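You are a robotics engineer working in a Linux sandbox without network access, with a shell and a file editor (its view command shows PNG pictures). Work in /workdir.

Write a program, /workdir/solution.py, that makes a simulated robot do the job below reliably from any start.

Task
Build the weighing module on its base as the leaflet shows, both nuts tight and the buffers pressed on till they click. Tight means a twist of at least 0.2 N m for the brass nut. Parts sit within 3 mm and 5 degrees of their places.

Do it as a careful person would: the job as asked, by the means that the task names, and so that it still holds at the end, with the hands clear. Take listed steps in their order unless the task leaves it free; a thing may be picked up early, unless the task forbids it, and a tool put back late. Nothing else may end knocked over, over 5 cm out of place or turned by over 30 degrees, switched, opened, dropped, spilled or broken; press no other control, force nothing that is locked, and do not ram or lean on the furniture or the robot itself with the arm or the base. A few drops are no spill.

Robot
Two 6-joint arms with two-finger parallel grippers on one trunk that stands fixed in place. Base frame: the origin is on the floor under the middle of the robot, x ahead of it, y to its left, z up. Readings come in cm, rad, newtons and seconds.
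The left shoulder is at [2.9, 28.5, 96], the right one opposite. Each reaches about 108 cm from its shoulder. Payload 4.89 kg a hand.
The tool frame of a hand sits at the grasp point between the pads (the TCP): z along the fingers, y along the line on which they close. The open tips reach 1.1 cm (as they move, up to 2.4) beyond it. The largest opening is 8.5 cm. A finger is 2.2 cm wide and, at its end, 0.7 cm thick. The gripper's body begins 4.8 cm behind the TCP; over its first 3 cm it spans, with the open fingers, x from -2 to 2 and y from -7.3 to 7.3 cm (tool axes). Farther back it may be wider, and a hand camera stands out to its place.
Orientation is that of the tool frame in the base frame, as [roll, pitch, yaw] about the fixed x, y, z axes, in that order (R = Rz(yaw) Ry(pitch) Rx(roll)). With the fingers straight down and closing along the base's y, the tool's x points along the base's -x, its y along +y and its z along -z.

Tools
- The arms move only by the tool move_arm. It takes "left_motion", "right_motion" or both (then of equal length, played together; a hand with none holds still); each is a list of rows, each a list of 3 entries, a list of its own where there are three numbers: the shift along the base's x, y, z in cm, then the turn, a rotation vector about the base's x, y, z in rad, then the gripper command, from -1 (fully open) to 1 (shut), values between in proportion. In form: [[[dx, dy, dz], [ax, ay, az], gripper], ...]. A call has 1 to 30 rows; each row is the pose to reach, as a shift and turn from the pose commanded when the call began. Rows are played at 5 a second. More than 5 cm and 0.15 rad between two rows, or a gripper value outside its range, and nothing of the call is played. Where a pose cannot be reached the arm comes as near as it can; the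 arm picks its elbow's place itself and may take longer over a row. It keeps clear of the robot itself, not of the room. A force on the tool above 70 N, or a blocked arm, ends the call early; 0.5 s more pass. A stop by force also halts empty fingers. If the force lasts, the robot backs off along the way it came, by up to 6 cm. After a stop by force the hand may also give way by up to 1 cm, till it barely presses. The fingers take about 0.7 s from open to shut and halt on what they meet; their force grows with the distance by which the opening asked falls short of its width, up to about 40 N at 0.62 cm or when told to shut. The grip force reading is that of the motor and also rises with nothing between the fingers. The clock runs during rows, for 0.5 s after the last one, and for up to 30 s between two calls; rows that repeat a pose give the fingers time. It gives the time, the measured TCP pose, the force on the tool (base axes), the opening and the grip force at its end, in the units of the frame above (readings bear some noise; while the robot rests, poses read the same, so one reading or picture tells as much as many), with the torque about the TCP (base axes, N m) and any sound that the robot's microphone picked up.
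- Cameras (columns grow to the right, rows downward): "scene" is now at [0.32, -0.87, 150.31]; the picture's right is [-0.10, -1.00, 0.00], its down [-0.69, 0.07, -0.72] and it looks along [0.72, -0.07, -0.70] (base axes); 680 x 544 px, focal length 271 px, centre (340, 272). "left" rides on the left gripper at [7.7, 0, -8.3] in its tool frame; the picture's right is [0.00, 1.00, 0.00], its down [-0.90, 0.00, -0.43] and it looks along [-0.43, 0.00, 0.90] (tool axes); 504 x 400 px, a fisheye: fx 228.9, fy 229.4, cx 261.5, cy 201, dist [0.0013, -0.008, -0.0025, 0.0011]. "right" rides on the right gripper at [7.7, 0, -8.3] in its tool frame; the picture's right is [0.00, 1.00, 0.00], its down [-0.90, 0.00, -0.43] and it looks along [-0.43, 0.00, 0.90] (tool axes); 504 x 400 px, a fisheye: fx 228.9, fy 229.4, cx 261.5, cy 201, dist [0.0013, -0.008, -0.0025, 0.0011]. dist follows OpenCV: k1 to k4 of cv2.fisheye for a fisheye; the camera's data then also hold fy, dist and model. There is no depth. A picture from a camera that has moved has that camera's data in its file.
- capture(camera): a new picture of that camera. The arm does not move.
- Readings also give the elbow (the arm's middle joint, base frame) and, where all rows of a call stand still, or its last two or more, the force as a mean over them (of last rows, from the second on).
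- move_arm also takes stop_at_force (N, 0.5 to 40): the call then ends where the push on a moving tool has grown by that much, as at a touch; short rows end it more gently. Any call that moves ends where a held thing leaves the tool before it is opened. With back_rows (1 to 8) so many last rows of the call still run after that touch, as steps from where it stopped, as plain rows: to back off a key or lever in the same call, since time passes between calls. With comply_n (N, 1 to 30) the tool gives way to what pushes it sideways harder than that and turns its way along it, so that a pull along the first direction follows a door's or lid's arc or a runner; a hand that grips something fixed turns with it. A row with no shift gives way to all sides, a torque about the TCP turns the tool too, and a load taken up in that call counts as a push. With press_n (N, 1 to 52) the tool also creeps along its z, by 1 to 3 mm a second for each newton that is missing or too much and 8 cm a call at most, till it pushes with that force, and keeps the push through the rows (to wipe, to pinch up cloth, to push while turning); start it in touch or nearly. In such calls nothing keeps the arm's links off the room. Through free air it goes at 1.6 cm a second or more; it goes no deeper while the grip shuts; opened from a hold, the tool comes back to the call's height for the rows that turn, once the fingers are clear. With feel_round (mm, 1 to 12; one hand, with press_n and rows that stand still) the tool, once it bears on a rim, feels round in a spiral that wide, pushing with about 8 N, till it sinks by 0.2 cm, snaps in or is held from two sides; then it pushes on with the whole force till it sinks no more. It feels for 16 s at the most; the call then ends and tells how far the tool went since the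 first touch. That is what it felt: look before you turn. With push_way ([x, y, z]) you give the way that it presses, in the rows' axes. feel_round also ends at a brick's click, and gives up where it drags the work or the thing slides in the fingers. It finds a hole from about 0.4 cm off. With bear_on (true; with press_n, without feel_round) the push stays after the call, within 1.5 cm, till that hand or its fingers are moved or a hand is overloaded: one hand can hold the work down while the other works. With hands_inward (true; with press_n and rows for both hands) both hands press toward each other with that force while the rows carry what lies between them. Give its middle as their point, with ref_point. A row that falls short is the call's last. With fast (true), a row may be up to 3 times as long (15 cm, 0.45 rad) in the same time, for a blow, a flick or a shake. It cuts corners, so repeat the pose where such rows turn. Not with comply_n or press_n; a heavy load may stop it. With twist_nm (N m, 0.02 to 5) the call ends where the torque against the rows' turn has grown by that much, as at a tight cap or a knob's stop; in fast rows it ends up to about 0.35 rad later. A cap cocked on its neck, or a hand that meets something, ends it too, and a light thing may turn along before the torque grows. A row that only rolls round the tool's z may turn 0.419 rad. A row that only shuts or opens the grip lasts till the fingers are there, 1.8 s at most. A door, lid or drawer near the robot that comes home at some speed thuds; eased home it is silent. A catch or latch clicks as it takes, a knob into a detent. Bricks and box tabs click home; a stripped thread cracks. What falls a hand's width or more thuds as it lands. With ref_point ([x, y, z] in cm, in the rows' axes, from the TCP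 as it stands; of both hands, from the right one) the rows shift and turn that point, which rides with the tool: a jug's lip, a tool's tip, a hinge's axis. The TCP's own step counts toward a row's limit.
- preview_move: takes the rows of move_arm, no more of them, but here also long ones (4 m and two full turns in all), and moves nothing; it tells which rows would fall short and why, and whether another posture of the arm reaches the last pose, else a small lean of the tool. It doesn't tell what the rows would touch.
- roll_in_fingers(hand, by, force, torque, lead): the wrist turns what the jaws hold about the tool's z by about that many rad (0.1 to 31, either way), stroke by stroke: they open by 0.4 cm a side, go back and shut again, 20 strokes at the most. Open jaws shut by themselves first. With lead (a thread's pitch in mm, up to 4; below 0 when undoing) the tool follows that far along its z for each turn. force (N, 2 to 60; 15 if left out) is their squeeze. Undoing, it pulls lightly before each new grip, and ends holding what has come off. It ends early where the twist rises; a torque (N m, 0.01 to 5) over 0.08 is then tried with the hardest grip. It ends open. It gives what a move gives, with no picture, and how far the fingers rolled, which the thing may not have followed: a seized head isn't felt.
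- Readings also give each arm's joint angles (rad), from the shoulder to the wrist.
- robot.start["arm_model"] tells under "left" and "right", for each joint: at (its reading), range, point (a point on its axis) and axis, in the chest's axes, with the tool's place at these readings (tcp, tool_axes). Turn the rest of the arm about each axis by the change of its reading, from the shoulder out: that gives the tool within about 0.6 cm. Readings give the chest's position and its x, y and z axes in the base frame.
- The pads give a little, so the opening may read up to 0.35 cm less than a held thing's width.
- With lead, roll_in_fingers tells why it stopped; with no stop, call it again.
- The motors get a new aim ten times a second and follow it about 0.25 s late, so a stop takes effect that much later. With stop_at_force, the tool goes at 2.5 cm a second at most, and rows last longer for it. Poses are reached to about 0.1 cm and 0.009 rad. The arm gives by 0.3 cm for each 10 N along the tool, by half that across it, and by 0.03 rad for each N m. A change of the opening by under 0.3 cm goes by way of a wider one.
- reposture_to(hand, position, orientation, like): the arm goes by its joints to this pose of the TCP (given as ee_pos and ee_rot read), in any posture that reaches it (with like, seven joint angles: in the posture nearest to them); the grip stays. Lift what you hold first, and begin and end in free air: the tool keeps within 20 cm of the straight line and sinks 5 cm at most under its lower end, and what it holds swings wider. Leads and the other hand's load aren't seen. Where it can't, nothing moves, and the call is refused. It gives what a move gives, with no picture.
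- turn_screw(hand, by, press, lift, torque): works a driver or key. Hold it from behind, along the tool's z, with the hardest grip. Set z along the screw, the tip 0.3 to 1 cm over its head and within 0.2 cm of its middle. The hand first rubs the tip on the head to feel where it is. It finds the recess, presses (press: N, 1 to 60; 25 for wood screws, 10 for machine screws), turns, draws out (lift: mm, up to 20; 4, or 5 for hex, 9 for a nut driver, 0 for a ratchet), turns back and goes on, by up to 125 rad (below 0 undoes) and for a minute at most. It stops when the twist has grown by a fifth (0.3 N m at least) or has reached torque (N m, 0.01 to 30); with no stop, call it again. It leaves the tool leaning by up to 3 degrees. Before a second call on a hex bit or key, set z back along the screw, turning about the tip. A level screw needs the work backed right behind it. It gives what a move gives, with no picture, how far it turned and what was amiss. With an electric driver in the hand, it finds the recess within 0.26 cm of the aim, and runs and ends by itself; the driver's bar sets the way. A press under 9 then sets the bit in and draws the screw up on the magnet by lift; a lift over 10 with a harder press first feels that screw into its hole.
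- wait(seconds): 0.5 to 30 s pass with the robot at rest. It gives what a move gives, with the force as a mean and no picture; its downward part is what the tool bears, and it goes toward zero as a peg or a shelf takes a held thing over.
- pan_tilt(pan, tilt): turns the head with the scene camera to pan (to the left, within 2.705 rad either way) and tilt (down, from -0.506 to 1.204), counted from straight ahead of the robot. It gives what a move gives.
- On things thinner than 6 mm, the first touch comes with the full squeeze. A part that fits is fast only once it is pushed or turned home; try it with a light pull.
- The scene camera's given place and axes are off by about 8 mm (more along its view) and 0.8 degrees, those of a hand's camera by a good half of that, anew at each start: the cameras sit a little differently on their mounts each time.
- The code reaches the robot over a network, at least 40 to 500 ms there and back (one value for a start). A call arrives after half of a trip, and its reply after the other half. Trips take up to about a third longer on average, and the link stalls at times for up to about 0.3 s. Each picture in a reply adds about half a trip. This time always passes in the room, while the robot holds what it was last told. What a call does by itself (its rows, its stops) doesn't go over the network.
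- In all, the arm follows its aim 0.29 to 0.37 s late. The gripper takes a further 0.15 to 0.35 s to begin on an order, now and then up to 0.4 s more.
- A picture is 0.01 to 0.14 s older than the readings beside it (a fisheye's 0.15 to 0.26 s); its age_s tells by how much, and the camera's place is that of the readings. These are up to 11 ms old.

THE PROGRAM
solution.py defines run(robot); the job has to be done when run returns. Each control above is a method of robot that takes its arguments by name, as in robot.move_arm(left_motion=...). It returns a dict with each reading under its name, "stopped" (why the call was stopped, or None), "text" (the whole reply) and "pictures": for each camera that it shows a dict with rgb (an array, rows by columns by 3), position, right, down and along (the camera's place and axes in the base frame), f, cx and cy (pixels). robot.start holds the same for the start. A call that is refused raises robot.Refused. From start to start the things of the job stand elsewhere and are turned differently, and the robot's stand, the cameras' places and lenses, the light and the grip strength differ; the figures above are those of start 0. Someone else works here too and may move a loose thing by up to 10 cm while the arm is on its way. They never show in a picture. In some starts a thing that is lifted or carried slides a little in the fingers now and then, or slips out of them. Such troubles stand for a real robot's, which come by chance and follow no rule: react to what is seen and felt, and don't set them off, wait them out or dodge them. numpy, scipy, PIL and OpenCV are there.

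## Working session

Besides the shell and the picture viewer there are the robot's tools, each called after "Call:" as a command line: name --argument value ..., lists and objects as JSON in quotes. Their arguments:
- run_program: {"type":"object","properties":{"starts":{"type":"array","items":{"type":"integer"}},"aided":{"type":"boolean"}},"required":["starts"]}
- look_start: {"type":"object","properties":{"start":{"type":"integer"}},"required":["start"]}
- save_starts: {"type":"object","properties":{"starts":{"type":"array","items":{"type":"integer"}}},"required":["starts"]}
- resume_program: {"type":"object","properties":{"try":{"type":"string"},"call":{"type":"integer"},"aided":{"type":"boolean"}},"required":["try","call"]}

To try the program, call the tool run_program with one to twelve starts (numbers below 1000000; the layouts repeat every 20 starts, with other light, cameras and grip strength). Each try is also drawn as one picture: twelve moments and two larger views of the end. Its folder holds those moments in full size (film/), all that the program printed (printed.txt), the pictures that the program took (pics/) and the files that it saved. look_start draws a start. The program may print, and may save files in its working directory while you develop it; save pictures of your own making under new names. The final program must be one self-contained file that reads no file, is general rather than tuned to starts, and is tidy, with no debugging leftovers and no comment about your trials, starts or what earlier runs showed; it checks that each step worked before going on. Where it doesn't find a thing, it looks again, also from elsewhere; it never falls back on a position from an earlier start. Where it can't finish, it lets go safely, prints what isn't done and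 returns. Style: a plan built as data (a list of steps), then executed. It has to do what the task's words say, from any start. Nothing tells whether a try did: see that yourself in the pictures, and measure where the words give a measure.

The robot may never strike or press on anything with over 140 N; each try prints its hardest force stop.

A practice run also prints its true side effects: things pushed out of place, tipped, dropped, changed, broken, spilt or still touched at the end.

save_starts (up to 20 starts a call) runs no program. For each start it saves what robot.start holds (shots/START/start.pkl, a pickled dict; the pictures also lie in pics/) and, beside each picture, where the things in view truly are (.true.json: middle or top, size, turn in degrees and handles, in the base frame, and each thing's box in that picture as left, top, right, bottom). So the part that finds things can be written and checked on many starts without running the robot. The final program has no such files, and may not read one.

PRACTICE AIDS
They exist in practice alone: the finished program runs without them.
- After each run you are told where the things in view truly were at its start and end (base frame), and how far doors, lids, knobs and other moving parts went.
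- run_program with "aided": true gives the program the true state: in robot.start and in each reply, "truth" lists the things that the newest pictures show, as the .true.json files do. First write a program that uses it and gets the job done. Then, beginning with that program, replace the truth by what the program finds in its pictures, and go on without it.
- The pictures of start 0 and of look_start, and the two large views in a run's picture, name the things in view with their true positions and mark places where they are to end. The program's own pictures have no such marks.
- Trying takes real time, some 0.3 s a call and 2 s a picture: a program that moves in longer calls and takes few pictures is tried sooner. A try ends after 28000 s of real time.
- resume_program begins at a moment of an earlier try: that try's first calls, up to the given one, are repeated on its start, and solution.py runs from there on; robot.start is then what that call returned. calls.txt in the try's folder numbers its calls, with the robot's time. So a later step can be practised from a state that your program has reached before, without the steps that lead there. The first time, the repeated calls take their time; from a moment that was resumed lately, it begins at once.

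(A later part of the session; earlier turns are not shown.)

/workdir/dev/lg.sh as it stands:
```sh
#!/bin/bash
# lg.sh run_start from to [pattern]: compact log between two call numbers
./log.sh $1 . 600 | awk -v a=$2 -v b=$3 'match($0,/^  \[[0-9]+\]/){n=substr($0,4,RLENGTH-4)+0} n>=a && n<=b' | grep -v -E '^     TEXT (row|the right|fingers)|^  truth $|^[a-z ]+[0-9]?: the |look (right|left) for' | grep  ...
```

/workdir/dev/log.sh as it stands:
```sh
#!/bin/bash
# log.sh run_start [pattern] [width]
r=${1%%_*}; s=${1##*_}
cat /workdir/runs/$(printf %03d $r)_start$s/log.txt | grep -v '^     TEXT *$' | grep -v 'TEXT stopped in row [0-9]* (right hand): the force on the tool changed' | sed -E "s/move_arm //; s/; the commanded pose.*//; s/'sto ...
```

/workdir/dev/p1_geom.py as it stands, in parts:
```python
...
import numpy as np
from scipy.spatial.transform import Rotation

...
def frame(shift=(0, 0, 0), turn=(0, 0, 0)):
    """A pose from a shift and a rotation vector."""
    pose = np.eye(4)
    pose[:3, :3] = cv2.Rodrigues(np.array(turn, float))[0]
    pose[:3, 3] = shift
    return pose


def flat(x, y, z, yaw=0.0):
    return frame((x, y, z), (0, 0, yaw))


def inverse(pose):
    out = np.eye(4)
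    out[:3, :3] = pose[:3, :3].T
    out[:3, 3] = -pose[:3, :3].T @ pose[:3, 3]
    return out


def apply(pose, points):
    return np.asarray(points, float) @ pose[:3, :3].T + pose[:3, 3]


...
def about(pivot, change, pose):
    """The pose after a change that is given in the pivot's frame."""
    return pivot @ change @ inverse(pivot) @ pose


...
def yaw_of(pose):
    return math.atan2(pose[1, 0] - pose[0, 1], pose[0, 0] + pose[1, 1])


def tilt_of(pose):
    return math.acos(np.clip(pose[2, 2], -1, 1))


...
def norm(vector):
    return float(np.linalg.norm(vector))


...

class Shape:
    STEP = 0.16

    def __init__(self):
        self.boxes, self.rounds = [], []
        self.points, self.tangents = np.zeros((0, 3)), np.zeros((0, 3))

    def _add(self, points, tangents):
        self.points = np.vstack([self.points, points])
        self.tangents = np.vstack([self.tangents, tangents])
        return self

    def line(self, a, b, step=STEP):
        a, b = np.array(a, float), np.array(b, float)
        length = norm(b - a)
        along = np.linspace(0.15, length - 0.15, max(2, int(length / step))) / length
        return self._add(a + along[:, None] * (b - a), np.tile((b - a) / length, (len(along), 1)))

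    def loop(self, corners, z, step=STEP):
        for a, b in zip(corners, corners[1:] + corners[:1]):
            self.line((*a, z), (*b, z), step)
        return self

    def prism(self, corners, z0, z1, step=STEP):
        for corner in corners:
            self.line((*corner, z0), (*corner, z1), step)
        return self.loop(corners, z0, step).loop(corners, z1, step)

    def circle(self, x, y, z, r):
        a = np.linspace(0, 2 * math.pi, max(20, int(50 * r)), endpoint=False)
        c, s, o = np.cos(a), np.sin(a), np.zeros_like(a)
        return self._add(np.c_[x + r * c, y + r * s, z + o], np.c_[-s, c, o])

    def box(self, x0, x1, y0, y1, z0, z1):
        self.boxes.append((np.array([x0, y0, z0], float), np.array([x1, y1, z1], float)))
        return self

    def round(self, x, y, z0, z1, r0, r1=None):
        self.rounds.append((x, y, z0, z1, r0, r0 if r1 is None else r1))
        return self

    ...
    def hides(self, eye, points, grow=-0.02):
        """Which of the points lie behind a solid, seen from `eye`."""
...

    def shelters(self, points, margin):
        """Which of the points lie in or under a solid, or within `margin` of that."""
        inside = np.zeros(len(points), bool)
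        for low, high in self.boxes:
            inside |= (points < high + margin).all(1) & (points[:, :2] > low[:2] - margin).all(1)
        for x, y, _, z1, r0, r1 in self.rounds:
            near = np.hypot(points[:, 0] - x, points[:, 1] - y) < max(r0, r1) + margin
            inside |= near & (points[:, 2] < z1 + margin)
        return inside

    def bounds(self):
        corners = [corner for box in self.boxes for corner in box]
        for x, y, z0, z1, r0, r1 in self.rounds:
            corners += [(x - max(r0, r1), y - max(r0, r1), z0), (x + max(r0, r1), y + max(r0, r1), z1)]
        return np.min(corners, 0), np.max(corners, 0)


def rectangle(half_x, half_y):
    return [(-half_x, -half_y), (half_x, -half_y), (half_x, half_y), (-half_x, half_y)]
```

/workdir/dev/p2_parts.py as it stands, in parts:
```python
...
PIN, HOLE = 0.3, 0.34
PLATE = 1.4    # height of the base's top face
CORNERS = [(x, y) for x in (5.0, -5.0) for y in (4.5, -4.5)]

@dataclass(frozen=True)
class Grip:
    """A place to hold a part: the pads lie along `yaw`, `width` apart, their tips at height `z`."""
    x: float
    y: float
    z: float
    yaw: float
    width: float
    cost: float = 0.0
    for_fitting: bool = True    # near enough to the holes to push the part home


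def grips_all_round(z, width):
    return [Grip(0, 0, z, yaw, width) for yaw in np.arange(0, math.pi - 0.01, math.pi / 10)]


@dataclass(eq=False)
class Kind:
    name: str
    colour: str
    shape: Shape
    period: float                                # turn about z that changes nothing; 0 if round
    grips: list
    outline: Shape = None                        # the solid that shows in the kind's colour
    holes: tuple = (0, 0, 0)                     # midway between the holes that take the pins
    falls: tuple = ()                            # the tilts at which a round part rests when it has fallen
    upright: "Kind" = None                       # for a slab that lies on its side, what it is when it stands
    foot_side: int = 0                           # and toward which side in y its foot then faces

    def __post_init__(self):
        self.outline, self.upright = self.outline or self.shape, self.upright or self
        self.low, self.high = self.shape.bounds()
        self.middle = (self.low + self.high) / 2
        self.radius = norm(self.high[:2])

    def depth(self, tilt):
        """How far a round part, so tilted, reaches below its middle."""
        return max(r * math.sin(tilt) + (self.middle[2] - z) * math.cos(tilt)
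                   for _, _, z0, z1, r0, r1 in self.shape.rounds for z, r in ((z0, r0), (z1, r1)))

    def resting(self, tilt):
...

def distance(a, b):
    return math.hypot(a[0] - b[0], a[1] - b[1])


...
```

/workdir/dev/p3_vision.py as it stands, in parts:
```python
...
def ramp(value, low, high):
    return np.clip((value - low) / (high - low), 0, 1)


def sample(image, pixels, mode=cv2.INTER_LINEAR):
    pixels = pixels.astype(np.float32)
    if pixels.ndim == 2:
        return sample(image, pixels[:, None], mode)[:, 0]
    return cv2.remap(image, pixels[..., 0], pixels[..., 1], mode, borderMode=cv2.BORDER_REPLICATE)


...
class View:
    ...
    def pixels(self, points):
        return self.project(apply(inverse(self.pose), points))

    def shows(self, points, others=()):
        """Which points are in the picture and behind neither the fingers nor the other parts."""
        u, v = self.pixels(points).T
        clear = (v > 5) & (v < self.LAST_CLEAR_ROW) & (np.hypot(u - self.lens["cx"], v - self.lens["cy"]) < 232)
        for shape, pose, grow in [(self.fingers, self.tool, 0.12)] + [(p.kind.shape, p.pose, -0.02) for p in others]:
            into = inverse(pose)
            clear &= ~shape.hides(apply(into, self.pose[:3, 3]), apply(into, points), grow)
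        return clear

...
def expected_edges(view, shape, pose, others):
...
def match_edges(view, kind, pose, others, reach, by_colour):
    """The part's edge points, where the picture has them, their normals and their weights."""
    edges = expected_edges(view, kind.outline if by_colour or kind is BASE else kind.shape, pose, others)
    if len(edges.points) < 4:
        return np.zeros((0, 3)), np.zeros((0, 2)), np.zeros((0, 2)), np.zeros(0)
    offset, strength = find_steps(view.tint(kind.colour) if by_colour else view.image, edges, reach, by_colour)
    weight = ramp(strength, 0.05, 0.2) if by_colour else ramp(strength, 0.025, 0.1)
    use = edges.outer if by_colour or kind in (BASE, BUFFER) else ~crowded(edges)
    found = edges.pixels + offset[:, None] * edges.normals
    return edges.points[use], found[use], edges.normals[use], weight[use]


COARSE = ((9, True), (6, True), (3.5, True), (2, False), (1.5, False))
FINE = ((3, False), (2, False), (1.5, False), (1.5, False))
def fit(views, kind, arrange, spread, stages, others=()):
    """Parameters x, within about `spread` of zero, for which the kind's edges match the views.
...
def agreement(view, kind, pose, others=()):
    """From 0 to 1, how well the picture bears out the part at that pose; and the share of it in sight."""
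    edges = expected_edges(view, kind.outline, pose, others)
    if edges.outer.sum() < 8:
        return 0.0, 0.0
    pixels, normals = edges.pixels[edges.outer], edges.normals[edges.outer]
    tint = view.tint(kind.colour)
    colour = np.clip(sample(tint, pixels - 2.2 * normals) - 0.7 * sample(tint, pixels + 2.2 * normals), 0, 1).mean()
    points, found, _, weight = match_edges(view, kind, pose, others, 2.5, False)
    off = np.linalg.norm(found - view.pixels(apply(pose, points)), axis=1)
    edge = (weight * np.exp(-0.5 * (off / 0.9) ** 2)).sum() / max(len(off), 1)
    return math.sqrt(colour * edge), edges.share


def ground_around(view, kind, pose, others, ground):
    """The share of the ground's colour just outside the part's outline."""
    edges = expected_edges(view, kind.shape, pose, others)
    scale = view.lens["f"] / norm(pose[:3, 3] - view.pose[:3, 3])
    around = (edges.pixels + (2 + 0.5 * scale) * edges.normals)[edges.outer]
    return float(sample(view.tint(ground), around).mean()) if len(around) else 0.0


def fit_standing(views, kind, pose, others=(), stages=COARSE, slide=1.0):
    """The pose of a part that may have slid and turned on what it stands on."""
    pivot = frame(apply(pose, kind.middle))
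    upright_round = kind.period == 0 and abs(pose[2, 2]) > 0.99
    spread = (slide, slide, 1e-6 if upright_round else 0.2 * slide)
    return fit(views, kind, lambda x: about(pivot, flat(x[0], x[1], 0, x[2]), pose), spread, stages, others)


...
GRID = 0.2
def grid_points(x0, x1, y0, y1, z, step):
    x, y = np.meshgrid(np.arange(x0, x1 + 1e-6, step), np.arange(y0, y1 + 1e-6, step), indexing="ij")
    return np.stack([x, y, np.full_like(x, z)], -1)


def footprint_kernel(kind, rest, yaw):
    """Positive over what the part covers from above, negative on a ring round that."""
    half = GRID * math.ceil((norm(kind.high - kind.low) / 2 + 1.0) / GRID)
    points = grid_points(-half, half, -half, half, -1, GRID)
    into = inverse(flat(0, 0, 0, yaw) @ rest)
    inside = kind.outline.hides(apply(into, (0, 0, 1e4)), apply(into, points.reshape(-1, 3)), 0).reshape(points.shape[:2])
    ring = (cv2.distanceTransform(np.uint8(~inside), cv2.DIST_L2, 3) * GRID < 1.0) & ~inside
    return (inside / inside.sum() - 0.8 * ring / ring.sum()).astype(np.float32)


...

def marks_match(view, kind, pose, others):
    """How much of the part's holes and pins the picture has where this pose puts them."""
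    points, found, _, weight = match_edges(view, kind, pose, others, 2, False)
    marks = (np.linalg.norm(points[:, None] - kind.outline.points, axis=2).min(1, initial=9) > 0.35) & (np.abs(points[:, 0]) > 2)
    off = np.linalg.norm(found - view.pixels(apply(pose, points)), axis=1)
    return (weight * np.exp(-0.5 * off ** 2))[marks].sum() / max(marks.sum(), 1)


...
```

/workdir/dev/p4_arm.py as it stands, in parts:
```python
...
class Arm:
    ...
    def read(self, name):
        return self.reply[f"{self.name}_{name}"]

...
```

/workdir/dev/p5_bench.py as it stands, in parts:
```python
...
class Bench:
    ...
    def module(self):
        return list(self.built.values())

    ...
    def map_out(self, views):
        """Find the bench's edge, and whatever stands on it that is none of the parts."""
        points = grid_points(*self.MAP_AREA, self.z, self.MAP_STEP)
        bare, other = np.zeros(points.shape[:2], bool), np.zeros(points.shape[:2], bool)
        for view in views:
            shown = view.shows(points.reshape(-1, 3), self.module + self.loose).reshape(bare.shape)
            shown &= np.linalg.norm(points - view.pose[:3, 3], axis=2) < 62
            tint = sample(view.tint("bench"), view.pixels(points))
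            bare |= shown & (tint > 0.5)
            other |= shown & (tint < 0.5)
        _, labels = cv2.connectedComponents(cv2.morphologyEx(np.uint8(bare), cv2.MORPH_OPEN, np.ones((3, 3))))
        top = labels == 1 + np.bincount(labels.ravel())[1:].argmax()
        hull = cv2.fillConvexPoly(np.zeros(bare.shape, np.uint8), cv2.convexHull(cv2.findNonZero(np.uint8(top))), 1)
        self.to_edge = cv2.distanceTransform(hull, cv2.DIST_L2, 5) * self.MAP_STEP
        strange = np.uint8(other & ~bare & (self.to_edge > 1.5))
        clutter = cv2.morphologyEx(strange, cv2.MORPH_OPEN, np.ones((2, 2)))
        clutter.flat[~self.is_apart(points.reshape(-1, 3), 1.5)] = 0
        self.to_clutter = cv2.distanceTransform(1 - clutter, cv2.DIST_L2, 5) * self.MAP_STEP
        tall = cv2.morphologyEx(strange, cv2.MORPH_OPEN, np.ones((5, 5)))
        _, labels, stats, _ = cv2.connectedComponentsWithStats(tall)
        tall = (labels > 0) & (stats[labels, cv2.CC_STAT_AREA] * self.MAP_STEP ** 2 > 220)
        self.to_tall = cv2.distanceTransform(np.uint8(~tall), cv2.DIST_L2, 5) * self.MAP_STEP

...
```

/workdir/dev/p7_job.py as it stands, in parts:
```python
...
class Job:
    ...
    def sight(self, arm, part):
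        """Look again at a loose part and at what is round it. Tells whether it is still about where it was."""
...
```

```bash
cd /workdir/dev; mkdir -p bak17 && cp p*.py devtail.py bak17/
python - <<'EOF'
# ---------------- p1
p='p1_geom.py'; s=open(p).read()
s=s.replace("from scipy.spatial.transform import Rotation","from scipy.ndimage import gaussian_filter\nfrom scipy.spatial.transform import Rotation")
a=s.index("    def shelters(self"); b=s.index("    def bounds(self)")
s=s[:a]+'''    def contains(self, points, margin, or_under=False):
        """Which of the points lie in a solid, or within `margin` of one."""
        inside, floor = np.zeros(len(points), bool), margin + (99 if or_under else 0)
        for low, high in self.boxes:
            inside |= (points < high + margin).all(1) & (points > low - (margin, margin, floor)).all(1)
        for x, y, z0, z1, r0, r1 in self.rounds:
            near = np.hypot(points[:, 0] - x, points[:, 1] - y) < max(r0, r1) + margin
            inside |= near & (points[:, 2] < z1 + margin) & (points[:, 2] > z0 - floor)
        return inside

    def surface(self, step):
        """Points along the edges of the boxes and round the round solids."""
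        clouds = []
        for low, high in self.boxes:
            spans = [np.linspace(a, b, max(2, math.ceil((b - a) / step) + 1)) for a, b in zip(low, high)]
            cloud = np.stack(np.meshgrid(*spans, indexing="ij"), -1).reshape(-1, 3)
            clouds.append(cloud[((cloud == low) | (cloud == high)).sum(1) >= 2])
        for x, y, z0, z1, r0, r1 in self.rounds:
            for share in np.linspace(0, 1, math.ceil((z1 - z0) / step) + 1):
                clouds.append((x, y, z0 + share * (z1 - z0)) + (r0 + share * (r1 - r0)) * ring(16 if r0 > 0.5 else 6))
        return np.vstack(clouds)

'''+s[b:]
s=s.replace('''        a = np.linspace(0, 2 * math.pi, max(20, int(50 * r)), endpoint=False)
        c, s, o = np.cos(a), np.sin(a), np.zeros_like(a)
        return self._add(np.c_[x + r * c, y + r * s, z + o], np.c_[-s, c, o])
''','''        outward = ring(max(20, int(50 * r)))
        return self._add((x, y, z) + r * outward, np.cross((0, 0, 1), outward))

    def face(self, corners):
        for a, b in zip(corners, corners[1:] + corners[:1]):
            self.line(a, b)
        return self
''')
s=s.replace('''class Shape:
    STEP''','''def ring(count):
    angles = np.linspace(0, 2 * math.pi, count, endpoint=False)
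    return np.c_[np.cos(angles), np.sin(angles), np.zeros(count)]


class Shape:
    STEP''')
s=s.replace('''    def loop(self, corners, z, step=STEP):
        for a, b in zip(corners, corners[1:] + corners[:1]):
            self.line((*a, z), (*b, z), step)
        return self
''','''    def face(self, corners, step=STEP):
        for a, b in zip(corners, corners[1:] + corners[:1]):
            self.line(a, b, step)
        return self

    def loop(self, corners, z, step=STEP):
        return self.face([(*corner, z) for corner in corners], step)
''')
s=s.replace('''

    def face(self, corners):
        for a, b in zip(corners, corners[1:] + corners[:1]):
            self.line(a, b)
        return self
''','\n')
open(p,'w').write(s)

# ---------------- p2
p='p2_parts.py'; s=open(p).read()
a=s.index("@dataclass(frozen=True)\nclass Grip"); b=s.index("def distance(a, b)")
s=s[:a]+'''@dataclass(frozen=True)
class Grip:
    """A place to hold a standing part: the pads lie along `yaw`, `width` apart, their tips at height `z`."""
    x: float
    y: float
    z: float
    yaw: float
    width: float
    cost: float = 0.0
    for_fitting: bool = True    # near enough to the holes to push the part home


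def grips_all_round(z, width):
    return [Grip(0, 0, z, yaw, width) for yaw in np.arange(0, math.pi - 0.01, math.pi / 10)]


@dataclass(frozen=True)
class Look:
    """What to go by in a picture. Of a shiny part, only the face that is turned up shows in the part's colour."""
    edges: Shape
    outline: Shape
    up: tuple = (0, 0, 0)


@dataclass(eq=False)
class Kind:
    name: str
    colour: str
    looks: list
    period: float                # turn about z that changes nothing; 0 if round
    grips: list = ()
    waist: float = 0.5           # height of the middle of the faces that the grips take
    flat_grips: list = ()        # x, y and thickness of places to pinch foot and top
    holes: tuple = (0, 0, 0)     # midway between the holes that take the pins

    def __post_init__(self):
        self.shape = self.looks[0].edges
        self.surface = self.shape.surface(0.8)
        self.low, self.high = self.shape.bounds()
        self.middle = (self.low + self.high) / 2
        self.radius = norm(self.high[:2])

    def look(self, pose):
        return max(self.looks, key=lambda look: pose[2, :3] @ look.up)


def slab(half_x, half_y, z0, z1, step=Shape.STEP):
    return Shape().prism(rectangle(half_x, half_y), z0, z1, step).box(-half_x, half_x, -half_y, half_y, z0, z1)


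def base_kind():
    shape = slab(10.5, 6.5, 0.4, PLATE, 0.3)
    shape.round(-7.2, 0, PLATE, 5.5, PIN).round(-5.0, 0, PLATE, 3.9, PIN).round(3.2, 0, PLATE, 2.3, 0.65)
    return Kind("base", "slate", [Look(shape, slab(10.5, 6.5, 0.4, PLATE, 0.3))], 2 * math.pi)


def spacer_kind():
    shape = slab(2.2, 1.5, 0, 1.0).circle(-1.1, 0, 1.0, HOLE).circle(1.1, 0, 1.0, HOLE)
    grips = [Grip(0, 0, 0.18, 0, 3.0), Grip(0, 0, 0.18, math.pi / 2, 4.4, 0.3)]
    return Kind("spacer block", "blue", [Look(shape, shape)], math.pi, grips, flat_grips=[(0, 0.5, 1.0), (0, -0.5, 1.0)])


def cell_kind():
    def look(up, across):
        middle = np.array([0, 1.5 * up[1], 1.1 + 1.1 * up[2]])
        corners = [middle + (x, 0, 0) + side * np.array(across) for x, side in rectangle(6.7, 1)]
        edges = Shape().face(corners).box(-6.7, 6.7, -1.5, 1.5, 0, 2.2).round(3.0, 0, 2.2, 3.7, PIN).round(5.2, 0, 2.2, 5.1, PIN)
        if up[2]:
            edges.circle(-5.2, 0, middle[2], HOLE).circle(-3.0, 0, middle[2], HOLE).loop(rectangle(1.6, 1.2), 2.35)
        skin = np.array(corners + [corners[0] - 0.01 * np.array(up)])
        return Look(edges, Shape().face(corners).box(*np.c_[skin.min(0), skin.max(0)].ravel()), up)

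    looks = [look((0, 0, side), (0, 1.5, 0)) for side in (1, -1)] + [look((0, side, 0), (0, 0, 1.1)) for side in (1, -1)]
    grips = [Grip(x, 0, 0.3, 0, 3.0, abs(x) / 4, x < -3) for x in (0, -2, 2, -4.1, 4.1)]
    return Kind("load cell", "steel", looks, 2 * math.pi, grips, 1.1, [(0, 0, 2.35), (-2.9, 0, 2.2)], (-4.1, 0, 0))


def nut_kind():
    shape = Shape().round(0, 0, 0.55, 1.6, 1.325).round(0, 0, 0, 0.39, 0.6)
    shape.circle(0, 0, 0.55, 1.325).circle(0, 0, 1.6, 1.325).circle(0, 0, 1.6, 0.32).circle(0, 0, 0, 0.6).circle(0, 0, 0, 0.32)
    return Kind("brass nut", "brass", [Look(shape, shape)], 0, grips_all_round(0.35, 2.65), 1.075, [(0, 0, 1.6)])


def carrier_kind():
    half = [(-5.8, -5.4), (-4.2, -5.4), (-4.2, -1.5), (4.2, -1.5), (4.2, -5.4), (5.8, -5.4)]
    corners = half + [(-x, -y) for x, y in half]
    shape, outline = Shape(), Shape()
    for body in (shape, outline):
        body.prism(corners, 0, 1.0, 0.22).box(-5.8, 5.8, -1.5, 1.5, 0, 1.0)
        body.box(-5.8, -4.2, -5.4, 5.4, 0, 1.0).box(4.2, 5.8, -5.4, 5.4, 0, 1.0)
    for x in (-2.2, 0, 2.2):
        shape.circle(x, 0, 1.0, HOLE)
    for x, y in CORNERS:
        shape.round(x, y, 1.0, 1.9, PIN)
    by_arms = [Grip(x, y * 0.65, 0.18, math.pi / 2, 1.6, 2.0, False) for x, y in CORNERS]
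    flat_grips = [(x, 0, 1.0) for x in (-5, 0, 5)]
    return Kind("pan carrier", "red", [Look(shape, outline)], math.pi, [Grip(0, 0, 0.18, 0, 3.0)] + by_arms, flat_grips=flat_grips)


def buffer_kind():
    shape = Shape().round(0, 0, 0, 2.1, 0.89).round(0, 0, 2.1, 3.1, 0.54, 0.21)
    shape.circle(0, 0, 0, 0.89).circle(0, 0, 2.1, 0.89).circle(0, 0, 3.1, 0.21)
    return Kind("pan buffer", "black", [Look(shape, shape)], 0, grips_all_round(0.5, 1.78), 1.1, [(0, 0, 3.1)])


def pan_kind():
    shape = Shape().loop(rectangle(7, 6), 2.0, 0.3).loop(rectangle(6.7, 5.7), 2.0, 0.3).box(-7, 7, -6, 6, 0, 0.5)
    for side in (-1, 1):
        shape.box(*sorted((6.7 * side, 7 * side)), -6, 6, 0, 2.0).box(-7, 7, *sorted((5.7 * side, 6 * side)), 0, 2.0)
    for x, y in CORNERS:
        shape.circle(x, y, 0.5, 0.58)
    rim = Shape().loop(rectangle(7, 6), 2.0, 0.3).box(-7, 7, -6, 6, 1.99, 2.0)
    by_walls = [Grip(0, y, 0.72, 0, 0.3) for y in (-5.85, 5.85)] + [Grip(x, 0, 0.72, math.pi / 2, 0.3, 0.2) for x in (-6.85, 6.85)]
    flat_grips = [(grip.x, grip.y, 2.0) for grip in by_walls]
    return Kind("weighing pan", "steel", [Look(shape, rim, (0, 0, 1))], math.pi, by_walls, 1.2, flat_grips)


BASE, SPACER, CELL, NUT = base_kind(), spacer_kind(), cell_kind(), nut_kind()
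CARRIER, BUFFER, PAN = carrier_kind(), buffer_kind(), pan_kind()
LOOSE_KINDS = (PAN, CELL, CARRIER, SPACER, NUT, BUFFER)


@dataclass(eq=False)
class Part:
    kind: Kind
    pose: np.ndarray
    score: float = 1.0
    fallen: bool = False    # it does not simply stand on the bench

    @property
    def centre(self):
        return apply(self.pose, self.kind.middle)

    def covers(self, point):
        """Whether the part takes up that place, seen from above."""
        above, below = apply(inverse(self.pose), [(*point[:2], 999), (*point[:2], 0)])
        return bool(self.kind.shape.hides(above, below[None], 0.4)[0])

    def is_near(self, points, margin):
        """Which of the points lie within `margin` of the part, or under it where it is level."""
        size, centre = norm(self.kind.high - self.kind.middle) + margin, self.centre
        near = (np.abs(points[:, :2] - centre[:2]) < size).all(1) & (points[:, 2] < centre[2] + size)
        if near.any():
            near[near] = self.kind.shape.contains(apply(inverse(self.pose), points[near]), margin, tilt_of(self.pose) < 0.3)
        return near


'''+s[b:]
open(p,'w').write(s)

# ---------------- p3
p='p3_vision.py'; s=open(p).read()
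s=s.replace('''    edges = expected_edges(view, kind.outline if by_colour or kind is BASE else kind.shape, pose, others)
''','''    look = kind.look(pose)
    edges = expected_edges(view, look.outline if by_colour or kind is BASE else look.edges, pose, others)
''')
s=s.replace("    edges = expected_edges(view, kind.outline, pose, others)\n    if edges.outer.sum()","    edges = expected_edges(view, kind.look(pose).outline, pose, others)\n    if edges.outer.sum()")
s=s.replace('''def ground_around(view, kind, pose, others, ground):
    """The share of the ground's colour just outside the part's outline."""''','''def bench_around(view, kind, pose, others):
    """The share of the bench's colour just outside the part's outline."""''').replace("view.tint(ground)",'view.tint("bench")')
a=s.index("def footprint_kernel"); b=s.index("def marks_match")
s=s[:a]+'''def footprint_kernel(outline, yaw):
    """Positive over what the outline covers from above, negative on a ring round that."""
    half = GRID * math.ceil((norm(outline.bounds()[1][:2]) + 1.0) / GRID)
    points = grid_points(-half, half, -half, half, -1, GRID)
    inside = outline.hides(np.array([0, 0, 1e4]), apply(flat(0, 0, 0, -yaw), points.reshape(-1, 3)), 0).reshape(points.shape[:2])
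    around = (cv2.distanceTransform(np.uint8(~inside), cv2.DIST_L2, 3) * GRID < 1.0) & ~inside
    return (inside / inside.sum() - 0.8 * around / around.sum()).astype(np.float32)


def candidates(view, kind, level, region, others):
    """Poses at which the picture, laid onto the bench, has a patch of the kind's colour and form."""
    outline = kind.looks[0].outline
    points = grid_points(*region, level + np.mean(outline.bounds(), 0)[2], GRID)
    shown = view.shows(points.reshape(-1, 3), others).reshape(points.shape[:2])
    tint = sample(view.tint(kind.colour), view.pixels(points)) * shown.astype(np.float32)
    if tint.max() < 0.5:
        return []
    yaws = np.arange(0, math.pi, math.pi / 18) if kind.period else [0.0]
    scores = np.stack([cv2.filter2D(tint, -1, footprint_kernel(outline, yaw), borderType=cv2.BORDER_CONSTANT) for yaw in yaws])
    best, found = scores.max(0), []
    while best.max() > 0.35 and len(found) < 8:
        i, j = np.unravel_index(best.argmax(), best.shape)
        found.append(flat(*points[i, j, :2], level, yaws[scores[:, i, j].argmax()]))
        best[np.linalg.norm(points[..., :2] - points[i, j, :2], axis=2) < max(kind.radius, 1.6)] = 0
    return found


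'''+s[b:]
a=s.index("def marks_match")
s=s[:a]+'''def marks_match(view, pose, others):
    """How much of the load cell's holes and pins the picture has where this pose puts them."""
    points, found, _, weight = match_edges(view, CELL, pose, others, 2, False)
    marks = np.linalg.norm(points[:, None] - CELL.look(pose).outline.points, axis=2).min(1, initial=9) > 0.35
    marks &= np.abs(points[:, 0]) > 2
    off = np.linalg.norm(found - view.pixels(apply(pose, points)), axis=1)
    return (weight * np.exp(-0.5 * off ** 2))[marks].sum() / max(marks.sum(), 1)


def hole_darkness(view, pose, others):
    """How much darker than the face round them the picture is where this pose puts the load cell's holes."""
    up, darkness = CELL.look(pose).up[2], []
    for x in (-5.2, -3.0) if up else ():
        inside, around = (apply(pose, (x, 0, 1.1 + 1.1 * up) + radius * ring(12)) for radius in (0.17, 0.75))
        if view.shows(around, others).all():
            darkness.append(np.median(sample(view.lightness, view.pixels(around))) - sample(view.lightness, view.pixels(inside)).mean())
    return float(np.clip(np.mean(darkness), 0, 1)) if darkness else 0.25


def rate(view, kind, pose, others):
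    """How sure a sighting is, and the share of the part that is in sight. Only its marks tell the load cell's ends apart."""
    score, share = agreement(view, kind, pose, others)
    if kind is CELL:
        score = 0.75 * score + 0.45 * marks_match(view, pose, others) + 0.25 * (hole_darkness(view, pose, others) - 0.25)
    return score, share


def detect(view, kind, level, region, others=()):
    """The parts of a kind that the picture shows standing on the bench, in a region (x0, x1, y0, y1)."""
    parts = []
    for pose in candidates(view, kind, level, region, others):
        for turn in (0, kind.period / 2) if kind in (CELL, PAN) else (0,):
            fitted = fit_standing([view], kind, pose @ flat(0, 0, 0, turn), others)
            score, share = rate(view, kind, fitted, others)
            if score > (0.45 if kind.period else 0.55) and share > 0.6 and bench_around(view, kind, fitted, others) > 0.5:
                parts.append(Part(kind, fitted, score))
    kept = []
    for part in sorted(parts, key=lambda part: -part.score):
        if all(distance(part.centre, other.centre) > 1.1 * kind.high[1] + 0.5 + 2 * (kind is CELL) for other in kept):
            kept.append(part)
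    return kept


# ----------------------------------------------------------------------------
# Finding a part that lies anyhow, from several pictures
# ----------------------------------------------------------------------------

VOXEL = 0.35


def colour_hull(views, colour, points, others):
    """For each point, from 0 to 1, how far all pictures allow that something unknown of that colour is there."""
    def tint_at(view, points):
        tint = view.tint(colour)
        u, v = np.rint(view.pixels(points)).astype(int).T
        return tint[np.clip(v, 0, tint.shape[0] - 1), np.clip(u, 0, tint.shape[1] - 1)]

    hull, witnesses = np.float32(sum(tint_at(view, points) for view in views) > 0.8), np.zeros(len(points))
    for view in views:
        left, eye = np.flatnonzero(hull), view.pose[:3, 3]
        shown, tint = view.shows(points[left], others), tint_at(view, points[left])
        unexplained = view.shows(eye + 3 * (points[left] - eye), [other for other in others if other.kind.colour == colour], 0.15)
        hull[left] *= np.where(shown, ramp(tint, 0.1, 0.6), 1)
        witnesses[left] += shown * unexplained * tint
    return hull * ramp(witnesses, 0.3, 1.6)


def poses_in_hull(hull, corner, look, count=1500):
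    """Poses that put the look's outline inside the hull, the best first; found by climbing from random starts."""
    dice, centre = np.random.default_rng(0), np.mean(look.outline.bounds(), 0)
    spokes = look.outline.points[::max(1, len(look.outline.points) // 70)] - centre
    spokes *= 1 - 0.25 / np.linalg.norm(spokes, axis=1, keepdims=True)
    field = np.pad(gaussian_filter(hull, 0.6) + 0.5 * gaussian_filter(hull, 3), 1)

    def fill(turns, places):
        matrices = turns.as_matrix()
        cells = np.rint((spokes @ matrices.transpose(0, 2, 1) + places[:, None] - corner) / VOXEL).astype(int) + 1
        turned_away = np.maximum(0.65 * norm(look.up) - matrices[:, 2] @ look.up, 0)
        return field[tuple(np.clip(cells, 0, np.array(field.shape) - 1).transpose(2, 0, 1))].mean(1) - 2 * turned_away

    cells = np.argwhere(hull > 0.4)
    turns, places = Rotation.from_quat(dice.normal(size=(count, 4))), corner + VOXEL * dice.choice(cells, count)
    scores = fill(turns, places)
    for size in np.geomspace(0.6, 0.04, 60):
        new_turns = Rotation.from_rotvec(size * dice.normal(size=(count, 3))) * turns
        new_places = places + 0.25 * size * np.abs(spokes).max() * dice.normal(size=(count, 3))
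        new_scores = fill(new_turns, new_places)
        better = (new_scores > scores)[:, None]
        turns = Rotation.from_quat(np.where(better, new_turns.as_quat(), turns.as_quat()))
        places, scores = np.where(better, new_places, places), np.maximum(new_scores, scores)
    return [frame(places[k], turns[k].as_rotvec()) @ frame(-centre) for k in np.argsort(-scores)[:count // 2] if scores[k] > 0.25]


def plainest(kind, pose):
    """Of the poses that the part's form cannot tell apart, the one that is turned the least."""
    if kind is SPACER and pose[2, 2] < 0:
        return about(pose @ frame(kind.middle), frame(turn=(math.pi, 0, 0)), pose)
    if kind.period == 0:
        return flat(*pose[:3, 3], math.atan2(pose[1, 2], pose[0, 2])) @ frame(turn=(0, tilt_of(pose), 0))
    return pose


def unlike(kind, poses, count):
    """The first so many of the poses that differ from each other, and only a few at any one place."""
    def apart(a, b):
        turned = abs(a[:3, 0] @ b[:3, 0]) if kind.period == math.pi else a[:3, 0] @ b[:3, 0] if kind.period else 1
        return norm(apply(a, kind.middle) - apply(b, kind.middle)), min(turned, a[:3, 2] @ b[:3, 2])

    kept = []
    for pose in (plainest(kind, pose) for pose in poses):
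        gaps = [apart(pose, other) for other in kept]
        if not any(shift < 1.2 and cosine > 0.9 for shift, cosine in gaps) and sum(shift < 2.5 for shift, _ in gaps) < count / 2:
            kept.append(pose)
        if len(kept) == count:
            break
    return kept


def locate(views, kind, level, region, others):
    """A part of the kind, other than the known ones, that the pictures show in the region; None if there is none."""
    corner = np.array([region[0], region[2], level + 0.1])
    size = np.ceil(np.array([region[1] - region[0], region[3] - region[2], 10 + kind.radius]) / VOXEL).astype(int)
    hull = colour_hull(views, kind.colour, corner + VOXEL * np.indices(size).reshape(3, -1).T, others).reshape(size)
    if (hull > 0.4).sum() < 20:
        return None

    def settle(pose):
        pivot = frame(apply(pose, kind.middle))
        pose = fit(views, kind, lambda x: about(pivot, frame(x[:3], x[3:]), pose), (1, 1, 1, 0.4, 0.4, 0.4), COARSE + FINE[2:], others)
        scores, shares = np.transpose([rate(view, kind, pose, others) for view in views])
        points = apply(pose, kind.surface)
        sunk = points[:, 2].min() < level - 0.4 or any(other.is_near(points, -0.4).any() for other in others if other.kind is BASE)
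        return Part(kind, plainest(kind, pose), scores @ shares / max(shares.sum(), 1.3) - 0.3 * sunk, True)

    starts = [pose for look in kind.looks for pose in unlike(kind, poses_in_hull(hull, corner, look), 24 // len(kind.looks))]
    part = max(map(settle, starts), key=lambda part: part.score, default=None)
    if part and tilt_of(part.pose) < 0.13 and abs(part.pose[2, 3] - level) < 0.35:
        part.pose, part.fallen = fit_standing(views, kind, flat(*part.pose[:2, 3], level, yaw_of(part.pose)), others, FINE), False
    return part
'''
s=s.replace('''    def shows(self, points, others=()):''','''    def shows(self, points, others=(), grown=-0.02):''').replace("[(p.kind.shape, p.pose, -0.02) for p in others]","[(p.kind.shape, p.pose, grown) for p in others]")
open(p,'w').write(s)
EOF
grep -n "def face" p1_geom.py
```

```text
113:    def face(self, corners, step=STEP):
```

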